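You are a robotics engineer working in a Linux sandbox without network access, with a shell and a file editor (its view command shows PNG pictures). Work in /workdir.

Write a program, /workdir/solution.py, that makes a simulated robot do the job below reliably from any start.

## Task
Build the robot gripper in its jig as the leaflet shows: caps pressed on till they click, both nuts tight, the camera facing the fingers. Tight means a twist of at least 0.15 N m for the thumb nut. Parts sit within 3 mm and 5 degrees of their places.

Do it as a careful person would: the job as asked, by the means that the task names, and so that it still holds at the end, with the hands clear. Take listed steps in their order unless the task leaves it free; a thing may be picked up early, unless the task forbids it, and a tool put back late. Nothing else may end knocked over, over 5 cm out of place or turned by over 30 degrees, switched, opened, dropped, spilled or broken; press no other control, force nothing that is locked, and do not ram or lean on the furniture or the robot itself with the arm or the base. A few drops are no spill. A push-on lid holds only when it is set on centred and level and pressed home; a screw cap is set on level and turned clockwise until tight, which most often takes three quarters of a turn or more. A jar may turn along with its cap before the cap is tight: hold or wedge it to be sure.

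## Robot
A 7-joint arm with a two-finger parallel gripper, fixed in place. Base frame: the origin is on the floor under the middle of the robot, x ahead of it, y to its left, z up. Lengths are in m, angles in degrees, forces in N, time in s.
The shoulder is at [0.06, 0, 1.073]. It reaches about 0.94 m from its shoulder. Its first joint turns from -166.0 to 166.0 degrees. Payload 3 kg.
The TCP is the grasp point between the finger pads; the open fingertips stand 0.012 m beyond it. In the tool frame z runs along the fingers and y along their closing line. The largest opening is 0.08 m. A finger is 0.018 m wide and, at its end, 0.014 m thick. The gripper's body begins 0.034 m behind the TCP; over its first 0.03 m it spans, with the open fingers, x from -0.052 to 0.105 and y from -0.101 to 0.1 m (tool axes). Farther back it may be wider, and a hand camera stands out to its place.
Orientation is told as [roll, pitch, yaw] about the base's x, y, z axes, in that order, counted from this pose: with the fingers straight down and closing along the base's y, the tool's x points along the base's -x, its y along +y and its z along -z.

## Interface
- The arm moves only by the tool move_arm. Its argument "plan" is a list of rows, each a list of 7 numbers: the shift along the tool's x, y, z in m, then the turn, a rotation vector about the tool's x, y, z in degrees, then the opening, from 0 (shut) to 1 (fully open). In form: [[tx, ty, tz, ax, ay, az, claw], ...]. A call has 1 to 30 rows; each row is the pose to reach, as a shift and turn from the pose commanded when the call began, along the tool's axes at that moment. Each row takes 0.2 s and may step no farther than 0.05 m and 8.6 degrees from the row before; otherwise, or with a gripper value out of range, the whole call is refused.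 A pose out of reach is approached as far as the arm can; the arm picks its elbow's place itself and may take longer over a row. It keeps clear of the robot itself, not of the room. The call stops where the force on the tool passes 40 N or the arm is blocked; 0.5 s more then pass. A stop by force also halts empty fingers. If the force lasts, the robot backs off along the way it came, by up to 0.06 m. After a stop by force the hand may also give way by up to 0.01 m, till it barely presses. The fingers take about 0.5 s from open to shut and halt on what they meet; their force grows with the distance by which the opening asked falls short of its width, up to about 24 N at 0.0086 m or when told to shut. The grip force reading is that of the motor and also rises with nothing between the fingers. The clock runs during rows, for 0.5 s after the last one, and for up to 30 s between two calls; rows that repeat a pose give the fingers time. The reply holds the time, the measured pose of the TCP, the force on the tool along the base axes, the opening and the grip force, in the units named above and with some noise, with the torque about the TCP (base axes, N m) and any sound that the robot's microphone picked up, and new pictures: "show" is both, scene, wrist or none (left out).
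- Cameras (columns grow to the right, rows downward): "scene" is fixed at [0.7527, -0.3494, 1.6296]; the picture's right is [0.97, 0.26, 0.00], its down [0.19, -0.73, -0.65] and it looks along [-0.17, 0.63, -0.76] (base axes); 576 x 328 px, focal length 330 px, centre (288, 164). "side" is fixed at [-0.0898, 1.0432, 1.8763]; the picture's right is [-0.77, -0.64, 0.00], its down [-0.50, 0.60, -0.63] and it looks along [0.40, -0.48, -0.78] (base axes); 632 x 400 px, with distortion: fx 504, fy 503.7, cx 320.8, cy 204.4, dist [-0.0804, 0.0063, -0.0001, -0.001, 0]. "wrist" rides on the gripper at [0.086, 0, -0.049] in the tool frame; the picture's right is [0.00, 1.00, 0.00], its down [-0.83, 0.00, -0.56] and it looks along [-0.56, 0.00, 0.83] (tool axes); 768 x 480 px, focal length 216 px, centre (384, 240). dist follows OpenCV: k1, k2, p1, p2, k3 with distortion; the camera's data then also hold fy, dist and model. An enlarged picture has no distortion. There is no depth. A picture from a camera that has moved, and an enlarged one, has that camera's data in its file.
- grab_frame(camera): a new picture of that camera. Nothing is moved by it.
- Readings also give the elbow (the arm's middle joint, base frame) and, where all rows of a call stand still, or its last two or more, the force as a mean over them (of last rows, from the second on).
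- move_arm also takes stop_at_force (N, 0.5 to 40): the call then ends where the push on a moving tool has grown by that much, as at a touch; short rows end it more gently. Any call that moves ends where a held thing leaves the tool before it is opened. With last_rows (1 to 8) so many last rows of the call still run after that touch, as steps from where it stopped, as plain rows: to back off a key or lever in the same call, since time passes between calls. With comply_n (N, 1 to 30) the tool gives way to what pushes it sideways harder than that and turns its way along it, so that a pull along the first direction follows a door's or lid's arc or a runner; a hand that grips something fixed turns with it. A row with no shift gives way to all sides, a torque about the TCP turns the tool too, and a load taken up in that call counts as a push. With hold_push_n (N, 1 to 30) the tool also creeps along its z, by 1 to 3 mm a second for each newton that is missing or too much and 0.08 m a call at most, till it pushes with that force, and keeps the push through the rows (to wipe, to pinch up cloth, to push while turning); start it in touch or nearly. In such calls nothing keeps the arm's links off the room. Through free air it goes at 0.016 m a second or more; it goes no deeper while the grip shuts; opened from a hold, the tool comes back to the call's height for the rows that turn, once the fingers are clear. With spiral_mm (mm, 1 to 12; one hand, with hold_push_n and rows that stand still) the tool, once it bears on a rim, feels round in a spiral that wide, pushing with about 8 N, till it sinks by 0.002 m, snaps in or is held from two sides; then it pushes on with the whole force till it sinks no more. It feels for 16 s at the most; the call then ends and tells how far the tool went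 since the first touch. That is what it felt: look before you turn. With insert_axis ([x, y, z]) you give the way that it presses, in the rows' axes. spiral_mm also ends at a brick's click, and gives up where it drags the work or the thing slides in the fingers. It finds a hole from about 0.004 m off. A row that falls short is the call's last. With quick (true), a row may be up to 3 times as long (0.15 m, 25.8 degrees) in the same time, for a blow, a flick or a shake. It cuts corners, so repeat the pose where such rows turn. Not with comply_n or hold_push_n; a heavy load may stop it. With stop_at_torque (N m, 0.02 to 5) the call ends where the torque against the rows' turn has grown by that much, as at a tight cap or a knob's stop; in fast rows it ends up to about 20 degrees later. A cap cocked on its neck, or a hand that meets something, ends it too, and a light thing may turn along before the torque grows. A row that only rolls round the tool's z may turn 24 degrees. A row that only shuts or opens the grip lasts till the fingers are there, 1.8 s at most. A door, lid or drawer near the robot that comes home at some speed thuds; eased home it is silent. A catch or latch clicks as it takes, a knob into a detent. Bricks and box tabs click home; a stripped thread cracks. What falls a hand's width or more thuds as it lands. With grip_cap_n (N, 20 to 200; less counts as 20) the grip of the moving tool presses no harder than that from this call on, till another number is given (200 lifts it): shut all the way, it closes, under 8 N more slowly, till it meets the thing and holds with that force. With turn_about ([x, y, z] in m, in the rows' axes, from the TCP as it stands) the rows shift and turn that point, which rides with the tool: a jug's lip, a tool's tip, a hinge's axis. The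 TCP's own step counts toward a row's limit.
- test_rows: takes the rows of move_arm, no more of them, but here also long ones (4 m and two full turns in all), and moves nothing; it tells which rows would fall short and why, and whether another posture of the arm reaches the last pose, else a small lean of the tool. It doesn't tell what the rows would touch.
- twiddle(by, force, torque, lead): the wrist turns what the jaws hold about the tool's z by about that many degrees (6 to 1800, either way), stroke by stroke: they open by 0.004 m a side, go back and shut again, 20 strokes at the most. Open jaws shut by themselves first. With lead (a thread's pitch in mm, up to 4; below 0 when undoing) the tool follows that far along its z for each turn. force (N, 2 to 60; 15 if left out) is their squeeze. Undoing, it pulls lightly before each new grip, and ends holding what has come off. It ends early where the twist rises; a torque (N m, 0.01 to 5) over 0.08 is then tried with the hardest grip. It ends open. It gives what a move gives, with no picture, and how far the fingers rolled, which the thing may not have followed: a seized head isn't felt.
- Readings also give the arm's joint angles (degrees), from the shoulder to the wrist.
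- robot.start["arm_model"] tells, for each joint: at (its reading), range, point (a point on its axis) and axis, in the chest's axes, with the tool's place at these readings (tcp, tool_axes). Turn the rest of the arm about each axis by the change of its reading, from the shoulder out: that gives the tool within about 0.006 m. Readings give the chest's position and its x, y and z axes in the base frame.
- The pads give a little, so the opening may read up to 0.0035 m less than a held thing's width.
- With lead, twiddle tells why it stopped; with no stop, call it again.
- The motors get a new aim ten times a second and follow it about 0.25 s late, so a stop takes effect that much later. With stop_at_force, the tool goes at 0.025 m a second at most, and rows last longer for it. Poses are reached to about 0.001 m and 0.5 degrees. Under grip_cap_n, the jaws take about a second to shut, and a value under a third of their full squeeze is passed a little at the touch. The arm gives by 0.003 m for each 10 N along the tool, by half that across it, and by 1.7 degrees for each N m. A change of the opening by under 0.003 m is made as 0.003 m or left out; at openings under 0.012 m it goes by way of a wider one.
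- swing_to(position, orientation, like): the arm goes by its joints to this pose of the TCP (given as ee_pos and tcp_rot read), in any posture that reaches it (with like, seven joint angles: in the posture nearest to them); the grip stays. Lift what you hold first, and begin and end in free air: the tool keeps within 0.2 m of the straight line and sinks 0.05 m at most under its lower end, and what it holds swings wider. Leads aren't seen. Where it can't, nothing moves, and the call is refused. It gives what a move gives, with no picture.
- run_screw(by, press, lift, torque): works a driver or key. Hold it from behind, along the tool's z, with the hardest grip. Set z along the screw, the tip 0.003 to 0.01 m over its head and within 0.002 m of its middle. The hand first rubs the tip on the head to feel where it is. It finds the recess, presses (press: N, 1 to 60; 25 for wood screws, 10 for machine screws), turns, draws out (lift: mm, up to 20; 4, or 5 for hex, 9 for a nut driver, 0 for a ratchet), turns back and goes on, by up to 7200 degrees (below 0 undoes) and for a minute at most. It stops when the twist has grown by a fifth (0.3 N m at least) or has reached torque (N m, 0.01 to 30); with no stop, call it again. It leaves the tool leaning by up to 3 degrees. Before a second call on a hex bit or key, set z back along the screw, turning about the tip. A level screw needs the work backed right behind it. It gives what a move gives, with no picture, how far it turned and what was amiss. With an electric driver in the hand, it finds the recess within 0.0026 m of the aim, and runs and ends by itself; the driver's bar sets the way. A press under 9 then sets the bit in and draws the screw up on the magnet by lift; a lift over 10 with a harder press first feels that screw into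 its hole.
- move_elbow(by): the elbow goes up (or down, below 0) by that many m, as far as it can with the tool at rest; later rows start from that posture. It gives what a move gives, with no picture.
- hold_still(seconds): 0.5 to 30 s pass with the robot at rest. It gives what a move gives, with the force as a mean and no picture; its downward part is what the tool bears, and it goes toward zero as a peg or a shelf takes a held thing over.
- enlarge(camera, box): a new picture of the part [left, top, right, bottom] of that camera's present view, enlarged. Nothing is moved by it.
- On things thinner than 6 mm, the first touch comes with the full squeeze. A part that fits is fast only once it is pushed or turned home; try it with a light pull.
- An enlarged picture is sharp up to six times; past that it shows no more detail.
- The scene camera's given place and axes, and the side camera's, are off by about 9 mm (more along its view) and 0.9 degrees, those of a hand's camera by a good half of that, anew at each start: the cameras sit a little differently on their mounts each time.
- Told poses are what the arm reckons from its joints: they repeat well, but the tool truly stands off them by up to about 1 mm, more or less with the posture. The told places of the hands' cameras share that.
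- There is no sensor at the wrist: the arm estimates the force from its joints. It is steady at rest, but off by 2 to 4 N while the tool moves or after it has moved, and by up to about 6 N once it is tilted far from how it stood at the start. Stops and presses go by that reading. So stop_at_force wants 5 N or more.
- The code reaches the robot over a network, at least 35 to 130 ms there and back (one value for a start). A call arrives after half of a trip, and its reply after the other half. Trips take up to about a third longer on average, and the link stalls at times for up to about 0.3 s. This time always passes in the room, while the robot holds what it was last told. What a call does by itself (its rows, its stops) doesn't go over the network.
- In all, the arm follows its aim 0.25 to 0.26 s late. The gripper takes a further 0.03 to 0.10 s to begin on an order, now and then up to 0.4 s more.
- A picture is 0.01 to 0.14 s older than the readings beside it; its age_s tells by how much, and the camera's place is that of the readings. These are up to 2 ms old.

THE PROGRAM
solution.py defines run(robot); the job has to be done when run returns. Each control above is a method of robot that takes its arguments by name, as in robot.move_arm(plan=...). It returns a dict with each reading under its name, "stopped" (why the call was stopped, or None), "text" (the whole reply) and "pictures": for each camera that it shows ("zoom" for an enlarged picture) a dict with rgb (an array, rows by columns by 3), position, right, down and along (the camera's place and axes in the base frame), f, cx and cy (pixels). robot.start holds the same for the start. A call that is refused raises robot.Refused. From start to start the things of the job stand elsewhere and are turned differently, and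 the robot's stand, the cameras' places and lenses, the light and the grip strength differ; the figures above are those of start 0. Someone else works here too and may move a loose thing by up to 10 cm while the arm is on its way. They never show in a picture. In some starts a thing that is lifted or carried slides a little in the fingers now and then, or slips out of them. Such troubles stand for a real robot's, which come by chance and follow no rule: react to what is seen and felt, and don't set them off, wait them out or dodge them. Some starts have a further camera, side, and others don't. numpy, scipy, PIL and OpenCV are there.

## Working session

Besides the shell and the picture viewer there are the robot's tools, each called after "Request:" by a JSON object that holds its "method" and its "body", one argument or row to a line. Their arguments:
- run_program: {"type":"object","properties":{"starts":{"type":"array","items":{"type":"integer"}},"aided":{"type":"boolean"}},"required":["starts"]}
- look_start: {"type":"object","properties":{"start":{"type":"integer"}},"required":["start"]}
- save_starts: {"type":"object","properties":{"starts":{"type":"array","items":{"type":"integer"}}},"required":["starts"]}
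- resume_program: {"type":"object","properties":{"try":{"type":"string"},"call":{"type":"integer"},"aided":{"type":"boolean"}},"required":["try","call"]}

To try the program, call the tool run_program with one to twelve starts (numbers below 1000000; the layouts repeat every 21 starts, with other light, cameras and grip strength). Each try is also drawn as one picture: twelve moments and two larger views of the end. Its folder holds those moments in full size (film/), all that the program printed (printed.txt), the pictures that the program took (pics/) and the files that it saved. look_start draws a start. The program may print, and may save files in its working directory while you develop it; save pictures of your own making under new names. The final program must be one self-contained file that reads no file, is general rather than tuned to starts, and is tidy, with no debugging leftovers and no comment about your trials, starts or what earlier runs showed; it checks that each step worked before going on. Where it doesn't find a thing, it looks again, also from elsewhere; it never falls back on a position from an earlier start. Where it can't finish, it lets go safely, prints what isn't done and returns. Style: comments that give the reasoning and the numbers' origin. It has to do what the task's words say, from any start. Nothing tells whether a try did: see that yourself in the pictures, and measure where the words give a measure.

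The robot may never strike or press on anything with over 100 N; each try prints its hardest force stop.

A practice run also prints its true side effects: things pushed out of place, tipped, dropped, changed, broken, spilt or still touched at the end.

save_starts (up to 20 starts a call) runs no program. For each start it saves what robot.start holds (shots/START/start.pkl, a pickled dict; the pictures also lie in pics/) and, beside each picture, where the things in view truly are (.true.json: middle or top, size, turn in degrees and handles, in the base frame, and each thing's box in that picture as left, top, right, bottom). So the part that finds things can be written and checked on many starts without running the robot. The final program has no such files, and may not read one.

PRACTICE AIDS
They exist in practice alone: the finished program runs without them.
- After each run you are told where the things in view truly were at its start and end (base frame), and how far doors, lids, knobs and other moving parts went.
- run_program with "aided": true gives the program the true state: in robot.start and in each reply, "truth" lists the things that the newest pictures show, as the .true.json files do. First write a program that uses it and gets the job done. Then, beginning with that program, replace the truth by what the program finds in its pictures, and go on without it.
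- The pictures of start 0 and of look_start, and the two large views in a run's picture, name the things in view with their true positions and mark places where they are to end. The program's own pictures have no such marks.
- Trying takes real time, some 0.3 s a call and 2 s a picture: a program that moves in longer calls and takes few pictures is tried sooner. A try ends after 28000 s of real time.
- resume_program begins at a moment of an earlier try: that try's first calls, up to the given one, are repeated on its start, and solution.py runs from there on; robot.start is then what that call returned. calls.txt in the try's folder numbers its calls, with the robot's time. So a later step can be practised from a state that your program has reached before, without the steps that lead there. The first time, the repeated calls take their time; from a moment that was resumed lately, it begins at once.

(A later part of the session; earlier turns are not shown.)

```bash
cd /workdir && cat src/30_fit.py src/40_arm.py src/50_find.py
```

```text
# ---------------------------------------------------------------- fitting shapes to pictures

class Picture:
    """A picture of the hand's camera, with the tool's pose, the camera's pose and the jaws' opening at that moment."""

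    def __init__(self, data, tool, mount, width):
        self.rgb, self.f, self.cx, self.cy = data["rgb"], data["f"], data["cx"] - 0.5, data["cy"] - 0.5
        self.tool, self.camera, self.width = tool, tool @ mount, width
        self.size = np.array(self.rgb.shape[1::-1])
        self.jaws = jaws_shape(round(width)), tool
        self._blurred = {}

    def blockers(self, things):
        """These things, each a shape and its pose, and the robot's own fingers, in the camera's axes."""
        return [(shape, inv(self.camera) @ T) for shape, T in things + [self.jaws]]

    def blurred(self, sigma):
        """The picture with its shadows lifted (black parts have edges too) and blurred by about sigma pixels."""
        step = max(0, round(2 * math.log2(max(sigma, 0.1))))
        if step not in self._blurred:
            lifted = np.sqrt((self.rgb.astype(np.float32) + 8) / 263)
            self._blurred[step] = cv2.GaussianBlur(lifted, (0, 0), 0.9 * 2 ** (step / 2))
        return self._blurred[step]

    def pixels(self, seen):
        """Where points given in the camera's axes lie in the picture."""
        return seen[..., :2] * (self.f / np.maximum(seen[..., 2:], 1.0)) + (self.cx, self.cy)

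    def project(self, points):
        return self.pixels(apply(inv(self.camera), points))

    def on_level(self, u, v, z):
        """Where the rays through these pixels meet the height z."""
        rays = np.stack([u - self.cx, v - self.cy, self.f + 0 * u], -1) @ self.camera[:3, :3].T
        return self.camera[:3, 3] + rays * (z - self.camera[2, 3]) / np.minimum(rays[..., 2:], -1.0)

    def inside(self, uv, margin=0.0):
        return ((uv >= margin) & (uv <= self.size - 1 - margin)).all(-1)


def sample(image, uv):
    """The image's colours at an array of positions."""
    flat = uv.reshape(-1, 2).astype(np.float32)
    grid = np.r_[flat, np.zeros((-len(flat) % 1024, 2), np.float32)].reshape(-1, 1024, 2)
    out = cv2.remap(image, grid, None, cv2.INTER_LINEAR, borderMode=cv2.BORDER_REPLICATE)
    return out.reshape(grid.shape[0] * 1024, -1)[:len(flat)].reshape(*uv.shape[:-1], -1)


class Edges:
    """The edge samples of a shape that a picture should show. T and the blockers' poses are in the camera's axes."""

    def __init__(self, picture, shape, T, blockers=(), most=700):
        eye = inv(T)[:3, 3]
        view = eye - shape.points
        view /= np.linalg.norm(view, axis=1, keepdims=True)
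        a, b = (shape.n1 * view).sum(1), (shape.n2 * view).sum(1)
        i = np.flatnonzero(np.where(shape.sharp, np.maximum(a, b) > 0.05, a * b < 0))
        seen = apply(T, shape.points[i])
        i = i[(seen[:, 2] > 20) & picture.inside(picture.pixels(seen), 4)]
        i = i[~shape.hides(eye, shape.points[i], -0.03)]
        for other, U in blockers:
            back = inv(U)
            i = i[~other.hides(back[:3, 3], apply(back @ T, shape.points[i]), 0.3)]
        if len(i) > most:
            i = i[np.linspace(0, len(i) - 1, most).astype(int)]
        self.picture, self.T, self.points = picture, T, shape.points[i]
        self.outline = (a * b < 0)[i] & ~shape.crease[i]
        self.tangents = shape.tangents[i]
        self.aim(T)

    def aim(self, T):
        seen = apply(T, self.points)
        self.uv = self.picture.pixels(seen)
        along = self.picture.pixels(seen + 0.1 * self.tangents @ T[:3, :3].T) - self.uv
        self.along = along / np.maximum(np.linalg.norm(along, axis=1, keepdims=True), 1e-9)
        self.across = self.along[:, ::-1] * (1, -1)
        self.scale = self.picture.f / float(np.median(seen[:, 2])) if len(seen) else 1.0     # pixels per mm

    def match(self, reach):
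        """Look across each sample, up to reach mm, for the nearest clear step in colour."""
        span = max(reach * self.scale, 2.5)
        step = max(span / 10, 0.8)
        n = int(span / step) + 2
        offsets = np.arange(-n, n + 1) * step
        line = self.uv[:, None] + offsets[:, None] * self.across[:, None]
        image = self.picture.blurred(step * 0.8)
        profile = sum(sample(image, line + side * 1.8 * step * self.along[:, None]) for side in (-1, 0, 1)) / 3
        slope = np.linalg.norm(profile[:, 2:] - profile[:, :-2], axis=2)
        mid, rows = slope[:, 1:-1], np.arange(len(slope))
        floor = max(0.008, 2.0 * float(np.percentile(slope, 25)))
        peak = (mid >= slope[:, :-2]) & (mid > slope[:, 2:]) & (mid > floor)
        score = peak * np.sqrt(mid) * np.exp(-0.7 * (offsets[2:-2] / span) ** 2)
        k = score.argmax(1)
        left, top, right = slope[rows, k], slope[rows, k + 1], slope[rows, k + 2]
        shift = offsets[k + 2] + step * np.clip(0.5 * (right - left) / np.maximum(2 * top - left - right, 1e-9), -1, 1)
        self.found = self.uv + shift[:, None] * self.across
        self.weight = peak[rows, k] * np.clip(top / (floor + 0.04), 0, 1) * np.where(self.outline, 1.0, 0.5)

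    def misses(self, T):
        """By how many mm each sample misses the step that was found for it."""
        return ((self.picture.pixels(apply(T, self.points)) - self.found) * self.across).sum(1) / self.scale


class Fit:
    """Moves shapes until their edges lie on the pictures' edges.

    sights: (picture, shape, place, blockers), where place(x) is the shape's pose in the camera's axes.
    spread: how far each of the unknowns x may be from zero. reaches: the search widths in mm, wide to narrow.
    Results: x; support, the share of the outline that was found where it should be; share and count, the same
    for all edges; evidence, by how many the samples that were found outnumber those that weren't.
    """

    def __init__(self, sights, spread, reaches=(2.0, 1.2, 0.7, 0.45), start=None):
        spread = np.asarray(spread, float)
        free = np.flatnonzero(spread > 0)
        x = np.zeros(len(spread)) if start is None else np.array(start, float)
        prior = np.diag(1 / spread[free] ** 2)
        normal, self.support, self.share, self.count, self.evidence = prior, 0.0, 0.0, 0, -np.inf
        every = [None] * len(sights)
        for reach in reaches:
            for k, (picture, shape, place, blockers) in enumerate(sights):
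                T = place(x)
                if every[k] is None or np.abs(untwist(inv(every[k].T) @ T)).max() > 1.5:
                    every[k] = Edges(picture, shape, T, blockers)
                every[k].aim(T)
            self.seen = [(edges, sight[2]) for edges, sight in zip(every, sights) if len(edges.points) > 5]
            if not self.seen:
                break
            for edges, _ in self.seen:
                edges.match(reach)
            weight = np.concatenate([edges.weight for edges, _ in self.seen])
            width = np.concatenate([np.full(len(edges.points), max(reach / 3, 0.7 / edges.scale))
                                    for edges, _ in self.seen])
            base = self._misses(x)
            slopes = np.stack([(self._misses(x + 0.01 * np.eye(len(x))[k]) - base) / 0.01 for k in free], 1)
            move = np.zeros(len(free))
            for _ in range(6):
                # Neighbouring samples err alike, so each counts as only a part of a measurement.
                w = 0.3 * weight / width ** 2 / (1 + ((base + slopes @ move) / width) ** 2) ** 2
                normal = slopes.T @ (w[:, None] * slopes) + prior
                move = -np.linalg.solve(normal, slopes.T @ (w * base) + prior @ x[free])
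            x[free] += move
            outline = np.concatenate([edges.outline for edges, _ in self.seen])
            hit = (weight > 0) & (np.abs(self._misses(x)) < np.maximum(0.3, 1.4 * width))
            self.support = float(hit[outline].sum() / max(outline.sum(), 1))
            self.share, self.count, self.evidence = float(hit.mean()), int(hit.sum()), int(hit.sum() - (~hit).sum())
        self.x, self.error = x, np.zeros(len(x))
        self.error[free] = np.sqrt(np.diag(np.linalg.inv(normal)))

    def _misses(self, x):
        return np.concatenate([edges.misses(place(x)) for edges, place in self.seen])


# ---------------------------------------------------------------- the arm and its camera

DOWN = np.diag([-1.0, 1, -1, 1])             # fingers straight down, the camera on the -x side
SHOULDER = np.array([60.0, 0, 1073])
TIP = 11.8                                   # from the TCP to the fingertips, found by touching the table
TOUCH = 6                                    # N; the force reading wanders by up to 4 N on the move


def tool_pose(x, y, z, yaw, pitch=0.0):
    """With a positive pitch the camera's side of the hand is raised."""
    return pose(x, y, z, yaw) @ twist([0, 0, 0, 0, pitch, 0]) @ DOWN


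def azimuth(point):
    return math.degrees(math.atan2(point[1] - SHOULDER[1], point[0] - SHOULDER[0]))


def unpack(T):
    """A tool pose as place, lean (a level rotation vector) and yaw counted from the way out from the shoulder.

    The last joint has its dead sector near -135 degrees, so the yaw runs from there and no blend crosses it.
    """
    lean = lean_of(T @ DOWN)
    yaw = yaw_of(twist([0, 0, 0, *-lean]) @ T @ DOWN) - azimuth(T[:3, 3])
    return np.r_[T[:3, 3], lean[:2], wrap(yaw - 45) + 45]


def pack(v):
    return twist([*v[:5], 0]) @ pose(yaw=v[5] + azimuth(v)) @ DOWN


def between(A, B, step=44.0, turn=7.5, via=()):
    """Poses from A to B, at most `step` mm and about `turn` degrees apart, over the points `via` of the ground plan."""
    a, b = unpack(A), unpack(B)
    plan = np.array([a[:2], *via, b[:2]])
    along = np.r_[0, np.cumsum(np.linalg.norm(np.diff(plan, axis=0), axis=1) + 1e-6)]
    angle = np.linalg.norm(b[3:5] - a[3:5]) + abs(b[5] + azimuth(b) - a[5] - azimuth(a))
    n = max(1, math.ceil(math.hypot(along[-1], b[2] - a[2]) / step), math.ceil(angle / turn))
    path = np.linspace(a, b, n + 1)
    path[:, :2] = np.transpose([np.interp(np.linspace(0, along[-1], n + 1), along, axis) for axis in plan.T])
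    return [pack(v) for v in path[1:]]


def told_pose(data):
    T = np.eye(4)
    u, _, vt = np.linalg.svd(np.stack([data["right"], data["down"], data["along"]], 1))
    T[:3, :3], T[:3, 3] = u @ vt, 1000 * np.asarray(data["position"])
    return T


class Arm:
    """Moves the tool to poses in the base frame and takes pictures with the hand's camera."""

    def __init__(self, robot):
        self.robot, self.sounds = robot, []
        self.read(robot.start)
        self.opening = min(self.width, 80.0)
        self.lens = robot.start["pictures"]["wrist"]
        self.told_mount = inv(self.T) @ told_pose(self.lens)
        self.mount = self.told_mount

    def read(self, reply):
        self.T = np.eye(4)
        self.T[:3, :3] = Rotation.from_euler("xyz", reply["tcp_rot"], degrees=True).as_matrix() @ DOWN[:3, :3]
        self.T[:3, 3] = 1000 * np.asarray(reply["ee_pos"])
        self.width, self.last_joint = 1000 * reply["width"], reply["joint angles"][6]
        self.stopped = reply.get("stopped") or ""
        if reply.get("heard"):
            self.sounds.append(str(reply["heard"]))

    def follow(self, poses, **options):
        """Goes through these poses. False if the arm was stopped or fell short.

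        Rows count from the measured pose, which takes out the arm's standing error.
        """
        poses = list(poses)
        while poses:
            rows, last = [], self.T
            while poses and len(rows) < 22:              # 22 rows turn by less than half a turn
                step = untwist(inv(last) @ poses[0])
                pieces = math.ceil(max(np.linalg.norm(step[:3]) / 47, np.linalg.norm(step[3:]) / 8))   # a row's limits
                last = last @ twist(step / pieces) if pieces > 1 else poses.pop(0)
                row = untwist(inv(self.T) @ last)
                rows.append([float(v) for v in (*(row[:3] / 1000), *row[3:], self.opening / 80)])
            self.read(self.robot.move_arm(plan=rows, **options))
            miss = untwist(inv(self.T) @ last)
            if self.stopped or np.linalg.norm(miss[:3]) > 10 or np.linalg.norm(miss[3:]) > 5:
                return False
        return True

    def go(self, T, step=44.0):
        """A plain move through free air. The last pose is repeated so that the arm is at rest for a picture."""
        return self.follow(between(self.T, T, step) + [T, T])

    def feel(self, T, step, force):
        """A slow move, `step` mm a row, that ends at a push of this many N. False if it did."""
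        return self.follow(between(self.T, T, step, step) + [T], stop_at_force=force)

    def grip(self, opening):
        self.opening = float(np.clip(opening, 0, 80))
        self.follow([self.T])

    def look(self, points=None):
        """A picture that is enlarged as far as it can be with all these points in it."""
        whole = Picture(self.lens, self.T, self.mount, self.width)
        low, high = np.zeros(2), whole.size
        if points is not None:
            uv = np.clip(whole.project(points), low, high)
            low, high = uv.min(0), uv.max(0)
        half = whole.size / 2 * np.clip(((high - low) / whole.size).max(), 1 / 6, 1)    # sharp up to six times
        middle = np.clip((low + high) / 2, half, whole.size - half)
        reply = self.robot.enlarge(camera="wrist", box=[float(v) for v in (*(middle - half), *(middle + half))])
        return Picture(reply["pictures"]["zoom"], self.T, self.mount, self.width)


# ---------------------------------------------------------------- finding things

JIG = jig_shape()


def find_jig(picture, table):
    """The jig's pose in a picture from above, or None. Rectangles of its plate's size are tried in turn."""
    step, half = 2.0, 300
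    centre = picture.on_level(picture.cx, 0.7 * picture.cy, table)[:2]
    (x0, y0, _), (x1, y1, top) = JIG.solids[0].min(0), JIG.solids[0].max(0)
    w, h = round((x1 - x0) / 2 / step), round((y1 - y0) / 2 / step)
    axis = (np.arange(2 * half) - half) * step
    uv = picture.project(level(np.stack(np.meshgrid(axis, axis), -1).reshape(-1, 2) + centre, table + top))
    plan = np.c_[sample(picture.blurred(1), uv).mean(1), picture.inside(uv)].reshape(2 * half, -1, 2)
    guesses = []
    for yaw in range(0, 180, 3):
        turned = cv2.warpAffine(plan, cv2.getRotationMatrix2D((half, half), yaw, 1), plan.shape[:2])
        slopes = np.array([cv2.Sobel(turned[..., 0], -1, *order) for order in ((1, 0), (0, 1))])
        slopes *= turned[..., 1] / (np.hypot(*slopes) + 0.04)
        long, short = (np.sqrt(cv2.dilate(np.abs(cv2.blur(s * np.abs(s), size)), np.ones((3, 3))))
                       for s, size in zip(slopes, ((1, 2 * h), (2 * w, 1))))
        score = sum(np.roll(long, s * w, 1) + np.roll(short, s * h, 0) for s in (-1, 1))
        for _ in range(4):
            v, u = np.unravel_index(score.argmax(), score.shape)
            guesses.append((score[v, u], pose(*centre, table, yaw) @ pose(axis[u], axis[v])))
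            score[max(v - 8, 0):v + 9, max(u - 8, 0):u + 9] = 0
    view, best = inv(picture.camera), (0.6, None)        # the jig itself gets 0.7 or more, other things up to 0.55
    for _, plate in sorted(guesses, key=lambda guess: -guess[0])[:20]:
        for flip in (0, 180):
            T = plate @ pose(yaw=flip) @ pose(0, -(y0 + y1) / 2)
            fit = Fit([(picture, JIG, lambda x: view @ T @ twist(x), ())], [8, 8, 10, 0.5, 0.5, 4], (6, 4, 2.5, 1.5))
            if fit.support > best[0] and fit.count > 200:
                best = fit.support, T @ twist(fit.x)
    return best[1]


def find_jaws(picture, mount):
    """A first correction of the camera's mount, which may be a centimetre off, from a picture of the fingers."""
    sights = [(picture, jaws_shape(round(picture.width, 1)), lambda x: inv(mount @ twist(x)), ())]
    starts = [(x, y, z, 0, 0, 0) for x in range(-12, 13, 4) for y in range(-12, 13, 4) for z in range(-12, 13, 6)]
    fits = [Fit(sights, [20, 20, 20, 0, 0, 0.5], (3, 1.5, 0.7), start) for start in starts]
    return mount @ twist(max(fits, key=lambda fit: fit.count).x)


def calibrate(mount, jig, views, close):
    """The camera's mount and the jig's pose that agree with views of the jig and a close one of the fingers."""
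    def seen(k):                             # each view also gets an error of the arm's own, x[10 + 6 k:]
        back = inv(views[k].tool) @ jig
        return lambda x: inv(twist(x[10 + 6 * k:16 + 6 * k]) @ mount @ twist(x[:6])) @ back @ pose(*x[6:10])

    sights = [(view, JIG, seen(k), [(view.jaws[0], inv(mount))]) for k, view in enumerate(views)]
    sights.append((close, jaws_shape(round(close.width, 1)), lambda x: inv(mount @ twist(x[:6])), ()))
    spread = [2, 2, 2, 0.7, 0.7, 0.7, 5, 5, 8, 1] + [0.3, 0.3, 0.3, 0.06, 0.06, 0.06] * len(views)
    fit = Fit(sights, spread, (5, 4, 3, 2, 1.2, 0.7, 0.45, 0.45))
    return mount @ twist(fit.x[:6]), jig @ pose(*fit.x[6:10]), fit.support
```

```bash
cd /workdir && cat src/55_parts.py src/57_kinds.py
```

```text
# The parts' ranges of hue once the table is taken as white. Gleaming brass overexposes and so turns greenish.
HUES = {"red": (-15, 12.5), "orange": (12.5, 33), "yellow": (33, 85), "green": (110, 146), "teal": (169, 203),
        "blue": (203, 237)}
TELLING = ["black", *HUES]
CHANCE = np.random.default_rng(0)
BENCH = rect(-600, 600, -200, 500)           # the table top in the jig's axes
FIXTURES = [(board_shape(420), (-40, 250), 16), (board_shape(210), (360, 220), 20),
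            (spool_shape(), (-456, 370), 0), (holder_shape(), (-405, 0), 0)]


def find_fixture(pictures, shape, near, swing):
    """A fixture's pose within 0.1 m and `swing` degrees of `near`, or None: the strongest outlines, then a fit."""
    shifts = level(np.stack(np.meshgrid(*[np.arange(-100, 101, 4.0)] * 2), -1).reshape(-1, 2), 0)
    best = 0.5, None
    for picture in pictures:
        view, blockers = inv(picture.camera), picture.blockers([])
        if picture.inside(picture.project(apply(near, shape.corners))).mean() < 0.9:
            continue
        edges = Edges(picture, shape, view @ near, blockers, 240)
        points, across = edges.points[edges.outline], edges.across[edges.outline]
        gap, guesses = max(3 * edges.scale, 1.5), []
        for yaw in range(-swing, swing + 1, 2):
            uv = picture.project(apply(near @ pose(yaw=yaw), points) + shifts[:, None])
            step = np.subtract(*(sample(picture.blurred(gap / 3), uv + s * gap * across) for s in (-1, 1)))
            score = np.minimum(np.linalg.norm(step, axis=2), 0.08).sum(1)
            guesses += [(score[k], shifted(near @ pose(yaw=yaw), *shifts[k])) for k in np.argsort(-score)[:6]]
        for _, T in sorted(guesses, key=lambda guess: -guess[0])[:6]:
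            fit = Fit([(picture, shape, lambda x: view @ T @ pose(*x), blockers)], [10, 10, 0, swing], (6, 4, 2))
            if fit.support > best[0]:
                best = fit.support, T @ pose(*fit.x)
    return best[1]


def paint(size, project, eye, shape, T):
    """An image that tells for each pixel which of the shape's solids shows there, counted from 1.

    The jig's plate is left out: it is nearly as light as the table, and a part may come to lie on it.
    """
    image = np.zeros(size[::-1], np.uint8)
    away = apply(T, shape.centres) - eye
    for k in np.argsort(-np.linalg.norm(away * (0.5, 0.5, 1), axis=1)):
        if shape.colours[k] != "plate":
            outline = np.clip(project(apply(T, shape.solids[k])), -2000, 2000)
            cv2.fillConvexPoly(image, cv2.convexHull((16 * outline).astype(np.int32)), int(k + 1), shift=4)
    return image


class Colours:
    """A picture shrunk to about a pixel a millimetre and sorted into the telling colours.

    What lies off the table or behind a known thing of a like colour counts neither for nor against a part.
    """

    def __init__(self, picture, jig, known):
        self.picture, self.eye, self.table = picture, picture.camera[:3, 3], jig[2, 3]
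        distance = np.linalg.norm(picture.on_level(picture.cx, picture.cy, self.table) - self.eye)
        self.shrink = min(1.0, 1.2 * distance / picture.f)
        self.scale = self.shrink * picture.f / distance
        small = cv2.resize(picture.rgb, None, fx=self.shrink, fy=self.shrink, interpolation=cv2.INTER_AREA)
        size = small.shape[1::-1]
        grid = np.stack(np.meshgrid(*(np.arange(n) for n in size)), -1).reshape(-1, 2)
        spots = apply(inv(jig), self.on_level(grid, self.table)).reshape(*small.shape)
        bench = ((spots[..., :2] > BENCH.min(0) + 2) & (spots[..., :2] < BENCH.max(0) - 2)).all(-1)
        open_ = {colour: bench.copy() for colour in TELLING}
        for shape, T in known + [picture.jaws]:
            if apply(inv(picture.camera) @ T, shape.corners)[:, 2].min() > 5:
                hidden = grow(paint(size, self.project, self.eye, shape, T) > 0, 1.5 * self.scale)
                for colour in TELLING:
                    if colour == "black" or colour in shape.colours or "white" in shape.colours:
                        open_[colour] &= ~hidden
        bare = small[open_["black"]] if open_["black"].sum() > 100 else small.reshape(-1, 3)
        white = np.median(bare[bare.sum(1) >= np.median(bare.sum(1))], axis=0)
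        hue, purity, light = cv2.split(cv2.cvtColor((small / white).astype(np.float32), cv2.COLOR_RGB2HSV))
        around = cv2.morphologyEx(light, cv2.MORPH_CLOSE, np.ones((round(35 * self.scale),) * 2))
        vivid = (purity > 0.3) & (purity * light > 0.11)
        shows = {colour: vivid & ((hue - low) % 360 < high - low) for colour, (low, high) in HUES.items()}
        dark = light < 0.6 * np.clip(around, 0.72, 1)    # black parts are 0.2 to 0.45 as bright as the table
        shows["black"] = dark & ~np.any(list(shows.values()), axis=0)
        self.open = {colour: open_[colour].astype(np.float32) for colour in TELLING}
        self.shows = {colour: shows[colour] * self.open[colour] for colour in TELLING}

    def project(self, points):
        return (self.picture.project(points) + 0.5) * self.shrink - 0.5

    def on_level(self, uv, z):
        return self.picture.on_level(*((np.asarray(uv) + 0.5) / self.shrink - 0.5).T, z)

    def blobs(self, colour):
        """The pixels of each patch of a colour."""
        joined = cv2.morphologyEx(self.shows[colour].astype(np.uint8), cv2.MORPH_CLOSE, np.ones((3, 3)))
        count, labels, stats, _ = cv2.connectedComponentsWithStats(joined)
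        return [np.argwhere(labels == k)[:, ::-1] for k in range(1, count) if stats[k, 4] > 25 * self.scale ** 2]

    def area(self, kind, T):
        """How many pixels of its telling colour a part at this pose shows."""
        shift = 150 - self.project(apply(T, kind.middle))
        which = paint((300, 300), lambda points: self.project(points) + shift, self.eye, kind.shape, T)
        return (np.array(["", *kind.shape.colours]) == kind.colour)[which].sum()

    def match(self, kind, T, blob_size):
        """Slides the look of a part at pose T over a blob: how well it agrees at best (0 to 1), and at which pose."""
        uv = self.project(apply(T, kind.shape.corners))
        margin = round(6 * self.scale)
        corner = np.floor(uv.min(0)).astype(int) - margin
        size = np.ceil(uv.max(0)).astype(int) + margin - corner
        which = paint(size, lambda points: self.project(points) - corner, self.eye, kind.shape, T)
        names = np.array(["clear", *kind.shape.colours])
        looks = {colour: (names == colour)[which] for colour in TELLING if colour in names}
        rim = grow(np.any(list(looks.values()), axis=0), margin) & ~grow((names != "clear")[which], 1)
        slack = np.maximum(blob_size - np.ptp(uv, axis=0), 0).astype(int) // 2 + round(14 * self.scale)

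        def slide(image, look):
            window = cv2.warpAffine(image, np.c_[np.eye(2), slack - corner], tuple(size + 2 * slack))
            return cv2.matchTemplate(window, look.astype(np.float32), cv2.TM_CCORR)

        agreed = sum(slide(self.shows[colour], look) for colour, look in looks.items())
        due = sum(slide(self.open[colour], look) for colour, look in looks.items())
        whole = sum(look.sum() for look in looks.values())
        score = agreed / (due + 0.3 * (whole - due) + slide(self.shows[kind.colour], rim) + 1)
        v, u = np.unravel_index(score.argmax(), score.shape)
        middle = apply(T, kind.middle)
        moved = self.on_level(self.project(middle) + (u, v) - slack, middle[2])
        return float(score[v, u]), shifted(T, *(moved - middle))


def swell(image, pixels):
    size = 2 * max(1, round(pixels)) + 1
    return cv2.dilate(image, cv2.getStructuringElement(cv2.MORPH_ELLIPSE, (size, size)))


def grow(mask, pixels):
    return swell(mask.astype(np.uint8), pixels) > 0


def on_plate(jig, point):
    plan = apply(inv(jig), point)[:2]
    return bool(((plan > PLATE.min(0)) & (plan < PLATE.max(0))).all())


def find_parts(picture, jig, known, kinds):
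    """(score, kind, pose) of whatever stands on the table in this picture and looks like one of these kinds."""
    colours, view, blockers, found = Colours(picture, jig, known), inv(picture.camera), picture.blockers(known), []
    for kind in kinds:
        for blob in colours.blobs(kind.colour):
            spot = pose(*colours.on_level(blob.mean(0), colours.table + kind.middle[2])[:2], colours.table)
            if on_plate(jig, spot[:3, 3]):
                continue
            guesses = [spot @ pose(yaw=yaw) @ pose(*-kind.middle[:2]) for yaw in range(0, kind.period or 1, 10)]
            areas = [colours.area(kind, T) for T in guesses[::9]]
            if not 0.35 * min(areas) < len(blob) < 2.6 * max(areas):     # half hidden, or touching its twin
                continue
            matches = [colours.match(kind, T, np.ptp(blob, axis=0)) for T in guesses]
            scores = np.array([score for score, _ in matches])
            peaks = (scores >= np.roll(scores, 1)) & (scores >= np.roll(scores, -1)) & (scores > 0.45)
            for k in sorted(np.flatnonzero(peaks), key=lambda k: -scores[k])[:4]:
                T = matches[k][1]
                fit = Fit([(picture, kind.shape, lambda x: view @ T @ about(kind.middle, pose(*x)), blockers)],
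                          [4, 4, 0, 8 * bool(kind.period)], (4, 3, 2, 1.2) if kind.period else (2, 1.2))
                T = T @ about(kind.middle, pose(*fit.x))
                found.append((colours.match(kind, T, 0)[0] * fit.support, kind, T))
    return found


def tumbled_guesses(views, relief, kind, point):
    """Poses, any way up, in which a part near this point fills its patch of colour in each of several views.

    Some hundred random poses each take random steps, ever smaller, and keep those that make them agree better.
    """
    shades = np.array([*kind.shape.colours, "clear"])[kind.shape.owner]
    chosen = CHANCE.permutation(np.flatnonzero(~np.isin(shades, ("clear", "steel"))))[:160]
    points, own = kind.shape.points[chosen] - kind.middle, np.isin(shades[chosen], (kind.colour, "brass"))
    compass, targets, normal, right = ring(0, 0, 1, 16), [], 0.01 * np.eye(3), 0.01 * point
    for view in views:
        blobs = [(len(blob) ** 0.5 - np.linalg.norm(blob - view.project(point), axis=1).min(), blob)
                 for blob in view.blobs(kind.colour)]
        if blobs:
            blob = max(blobs, key=lambda rated: rated[0])[1]
            bare = (sum(view.shows.values()) == 0).astype(np.uint8)
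            gaps = np.minimum(cv2.distanceTransform(bare, cv2.DIST_L2, 3) / view.scale, 1 + 7 * view.open["black"])
            targets.append((view, gaps.astype(np.float32), np.percentile(blob @ compass.T, 99, axis=0)))
            ray = view.on_level(blob.mean(0), view.table) - view.eye
            aside = np.eye(3) - np.outer(ray, ray) / (ray @ ray)
            normal, right = normal + aside, right + aside @ view.eye
    if len(targets) < 2:
        return []

    def misfit(turns, middles):
        placed = middles[:, None] + points @ turns.transpose(0, 2, 1)
        floating = np.clip(-relief.depths(np.eye(4), placed).max(1) - 1, 0, 15)
        total = 0.3 * floating + np.maximum(relief.jig[2, 3] - placed[..., 2].min(1), 0)
        for view, gaps, extents in targets:
            uv = view.project(placed)
            total += 2 * sample(gaps, uv)[..., 0].mean(1)                # of the part outside the colours
            total += np.clip((extents - (uv[:, own] @ compass.T).max(1)) / view.scale, 0, 8).mean(1)    # and the reverse
        return total

    turns = Rotation.random(3000, CHANCE).as_matrix()
    middles = np.linalg.solve(normal, right) + CHANCE.normal(0, 1, (3000, 3))
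    costs = misfit(turns, middles)
    turns, middles, costs = (values[np.argsort(costs)[:300]] for values in (turns, middles, costs))
    for size in np.geomspace(1, 0.1, 50):
        tried = (Rotation.from_rotvec(CHANCE.normal(0, 0.25 * size, (300, 3))).as_matrix() @ turns,
                 middles + CHANCE.normal(0, 2.5 * size, (300, 3)))
        new = misfit(*tried)
        for kept, values in zip((turns, middles, costs), (*tried, new)):
            kept[new <= costs] = values[new <= costs]
    guesses, axes = [], [2] if kind.period < 360 else [0, 2]
    for k in np.argsort(costs):
        if len(guesses) < 14 and all((turns[k] * T[:3, :3]).sum(0)[axes].min() < 0.94 for T in guesses):
            guesses.append(pose(*middles[k]))
            guesses[-1][:3, :3] = turns[k]
    return [T @ pose(*-kind.middle) for T in guesses]


def find_pose(pictures, relief, known, kind, point, guesses):
    """(support, pose) of a part that lies any way up near a point, from close pictures taken from several sides."""
    def fitted(T, reaches, play):            # each view may also be shifted by the arm's own error, x[6 + 3 k:]
        middle = apply(T, kind.middle)
        sights = [(picture, kind.shape, lambda x, k=k, view=inv(picture.camera):
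                   view @ shifted(about(middle, twist(x)), *x[6 + 3 * k:9 + 3 * k]) @ T, picture.blockers(near))
                  for k, picture in enumerate(pictures)]
        fit = Fit(sights, [3, 3, 3, 10, 10, 10] + [play] * 3 * len(pictures), reaches)
        T = about(middle, twist(fit.x)) @ T
        return fit.evidence + 0.02 * fit.count * T[2, 2], fit.support, T     # a pad looks the same both ways up

    near = [(shape, T) for shape, T in known if np.linalg.norm(apply(T, shape.corners) - point, axis=1).min() < 150]
    upright = [T for picture in pictures for _, _, T in find_parts(picture, relief.jig, known, [kind])
               if np.linalg.norm(apply(T, kind.middle)[:2] - point[:2]) < 40]
    tumbled = tumbled_guesses([Colours(picture, relief.jig, known) for picture in pictures], relief, kind, point)
    rough = sorted((fitted(T, (4, 3, 2, 1.2), 0) for T in [*guesses, *upright, *tumbled]), key=lambda fit: -fit[0])
    if not rough:
        return 0.0, None
    centre = (kind.shape.corners.min(0) + kind.shape.corners.max(0)) / 2
    flips = [about(centre, twist([0, 0, 0, *turn])) for turn in 180 * np.eye(3)] + [pose(yaw=a) for a in kind.twins]
    rivals = [T for _, _, T in rough[:4]] + [rough[0][2] @ flip for flip in flips]
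    return max((fitted(T, (3, 2, 1.2, 0.7, 0.45), 0.4) for T in rivals), key=lambda fit: fit[0])[1:]


# ---------------------------------------------------------------- the parts and the leaflet's steps

# A hold: its middle in the part's axes, how far the fingertips go past that, the ways along which the jaws can
# close, the width between them, how much worse it is than the part's best hold, and how far aside the jaws may be.
Hold = collections.namedtuple("Hold", "middle depth closings width cost leeway", defaults=(0, 3))


def across(*angles):
    return tuple((*heading(angle + flip), 0.0) for angle in angles for flip in (0, 180))


ALONG_X, ALONG_Y, ALONG_Z, ANY_WAY = across(0), across(90), ((0, 0, 1), (0, 0, -1)), across(*range(0, 180, 10))


class Kind:
    """A sort of part: its shape, the colour to find it by, the turn after which it is the same, and its holds.

    twins: turns after which it looks nearly the same, and which only a close picture tells apart.
    """

    def __init__(self, name, shape, colour, period, holds, twins=()):
        self.name, self.shape, self.colour, self.period, self.twins = name, shape, colour, period, twins
        self.holds = [Hold(*hold) for hold in holds]
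        plan = paint((300, 300), lambda points: points[:, :2] + 150, (0, 0, 1e4), shape, np.eye(4))
        rows, columns = np.nonzero((np.array(["", *shape.colours]) == colour)[plan])
        height = np.mean([c[2] for c, shade in zip(shape.centres, shape.colours) if shade == colour])
        self.middle = np.array([columns.mean() - 150, rows.mean() - 150, height])     # of what has that colour
        self.area, self.radius = len(rows), np.linalg.norm(shape.corners - self.middle, axis=1).max()
        lattice = np.mgrid[-90:90:6, -90:110:6, 1:60:6].reshape(3, -1).T
        self.body = np.r_[shape.corners, shape.points[::6], lattice[shape.contains(lattice)]]


def link_kind(name, colour, tooth_angles=()):
    holds = [((0, 0, 15), 3.8, ANY_WAY, 14), ((36, 0, 5), 3.2, ALONG_Y, 14, 1), ((36, 0, 4.9), 6, ALONG_Z, 9.75, 3)]
    if not tooth_angles:
        holds.append(((LINK / 2, 0, 5), 3.2, ALONG_X, LINK + 14, 4))
    return Kind(name, link_shape(colour, tooth_angles), colour, 360, holds)


def finger_kind(colour, side):
    root, middle, tip = (5 * side, 21, 5), (14.6 * side, 50, 5), (21.5 * side, SLOT[1], 10)
    holds = [(root, 3.2, across(-13.2 * side), 16), (middle, 3.2, across(-22.5 * side), 16, 0.5),
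             (tip, 4, ALONG_X, 15.8, 3), (tip, 4, ALONG_Y, 34, 3), (middle, 6, ALONG_Z, 10, 3)]
    return Kind(colour + " finger", finger_shape(colour, side), colour, 360, holds)


# The cheapest holds are those that leave the fingers room at the seat; the others serve for parts that have fallen.
FRAME = Kind("frame", frame_shape(), "black", 360,       # across two pins near its middle, or by its block
             [((0, 0, 32), 8, ALONG_X, 41), ((0, -55, 23), 6, ALONG_X, 31.2, 4),
              ((14, 17, 32), 8, across(103.2), 40, 3), ((-14, 17, 32), 8, across(76.8), 40, 3)])
SERVO = Kind("servo", servo_shape(), "black", 360,       # a stud stands beside its seat, so the first hold is offset
             [((0, -9.5, 34), 3.5, ALONG_X, 39.6, 1, 0), ((0, 0, 34), 3.5, ALONG_X, 39.6),
              ((0, 0, 30), 8, ALONG_Y, 19.7), ((0, 0, 27.75), 5.5, ALONG_X, 51.6, 1)], [180])
PINION = Kind("pinion", pinion_shape(), "yellow", 90,
              [((0, 0, 14.5), 3.3, ANY_WAY, 16), ((0, 0, 4.3), 2.6, ANY_WAY, 27.2, 3)], [30, 60])
ORANGE_LINK = link_kind("orange gear link", "orange", range(50, 311, 20))
BLUE_LINK = link_kind("blue gear link", "blue", range(40, 321, 20))
GUIDE = link_kind("guide link", "green")
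ORANGE_FINGER, BLUE_FINGER = finger_kind("orange", -1), finger_kind("blue", 1)
CAP = Kind("cap", cap_shape(), "black", 0, [((0, 0, 6), 3.8, ANY_WAY, 16)])
PAD = Kind("pad", pad_shape(), "red", 360,
           [((-5.6, 0, 15), 3.5, ALONG_X, 16.2), ((-10, 0, 15), 3.5, ALONG_Y, 31.4, 1),
            ((-5.6, 0, 11), 7, ALONG_X, 16.2, 2), ((-10, 0, 11), 4, ALONG_Y, 31.4, 3), ((0, 0, 13), 3, ALONG_Y, 18, 3)])
COVER = Kind("cover", cover_shape(), "black", 360,
             [((0, 17, 13), 4.8, ALONG_X, 25.6), ((0, 17, 13), 4.8, ALONG_Y, 17.7, 0.5)])
NUT = Kind("nut", nut_shape(), "yellow", 0, [((0, 0, 8.3), 3.8, ANY_WAY, 21.6)])
CAMERA = Kind("camera", camera_shape(), "teal", 360,
              [((0, 0, 24), 7, ALONG_X, 29.9), ((0, 2.9, 24), 7, ALONG_Y, 23.8, 1.5)], [180])


class Step:
    """A part and its seat in the jig's axes.

    entry: how far above its seat it may first touch something. hosts: two of its points, each with the step whose
    part carries it (None: the jig). slide: how far above its seat it may be let go, being guided by then.
    catch: how far above its seat it stops until it is pressed or screwed down.
    """

    def __init__(self, name, kind, seat, entry, hosts, slide=0.0, catch=0.0):
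        self.name, self.kind, self.seat, self.entry = name, kind, seat, entry
        self.hosts, self.slide, self.catch = hosts, slide, catch


def on(host):
    return [((0, 0, 0), host), ((20, 0, 0), host)]


def leaflet():
    """The steps in the leaflet's order. Its last step has the nuts and the camera: the nuts need the room first."""
    frame = Step("frame", FRAME, pose(z=31.4), 9.4, on(None), 3)
    servo = Step("servo", SERVO, frame.seat @ pose(8, -30, -18.2), 26.5, on(frame), 8)
    pinion = Step("pinion", PINION, servo.seat @ pose(10, 0, 40.3), 9.8, on(servo), 2)
    gears, guides, fingers, caps, pads = [], [], [], [], []
    for side, word, gear_kind, kind in ((1, "right", ORANGE_LINK, ORANGE_FINGER), (-1, "left", BLUE_LINK, BLUE_FINGER)):
        gear, guide = (Step(f"{word} {name} link", link, pose(side * x, y, 52.8, 90 - side * (90 - LINK_ANGLE)), 27.6,
                            [((0, 0, 0), frame), ((LINK, 0, 0), None)], 3)
                       for name, link, (x, y) in (("gear", gear_kind, GEAR_PIVOT), ("guide", GUIDE, GUIDE_PIVOT)))
        finger = Step(f"{word} finger", kind, pose(*apply(gear.seat, (LINK, 0, 9.75))), 17.3,
                      [((0, 0, 0), gear), ((-8 * side, 34, 0), guide)], 3)
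        gears, guides, fingers = gears + [gear], guides + [guide], fingers + [finger]
        caps += [Step(f"cap of the {link.name}", CAP, link.seat @ pose(LINK, 0, 20), 7, on(link), catch=1.7)
                 for link in (gear, guide)]
        pads += [Step(f"{word} pad", PAD, finger.seat @ pose(-side * SLOT[0], SLOT[1], 3.2, 90 - 90 * side), 13.9,
                      on(finger), 5)]
    cover = Step("cover", COVER, frame.seat @ pose(z=42), 17, on(frame), 2)
    nuts = [Step(f"{word} nut", NUT, cover.seat @ pose(side * STUD[0], STUD[1], 5.9), 11.1, on(frame), catch=5.4)
            for side, word in ((1, "right"), (-1, "left"))]
    camera = Step("camera", CAMERA, cover.seat @ pose(0, 17, 8), 11.9, on(cover))
    return [frame, servo, pinion, *gears, *guides, *fingers, *caps, *pads, cover, *nuts, camera]


STEPS = leaflet()
```

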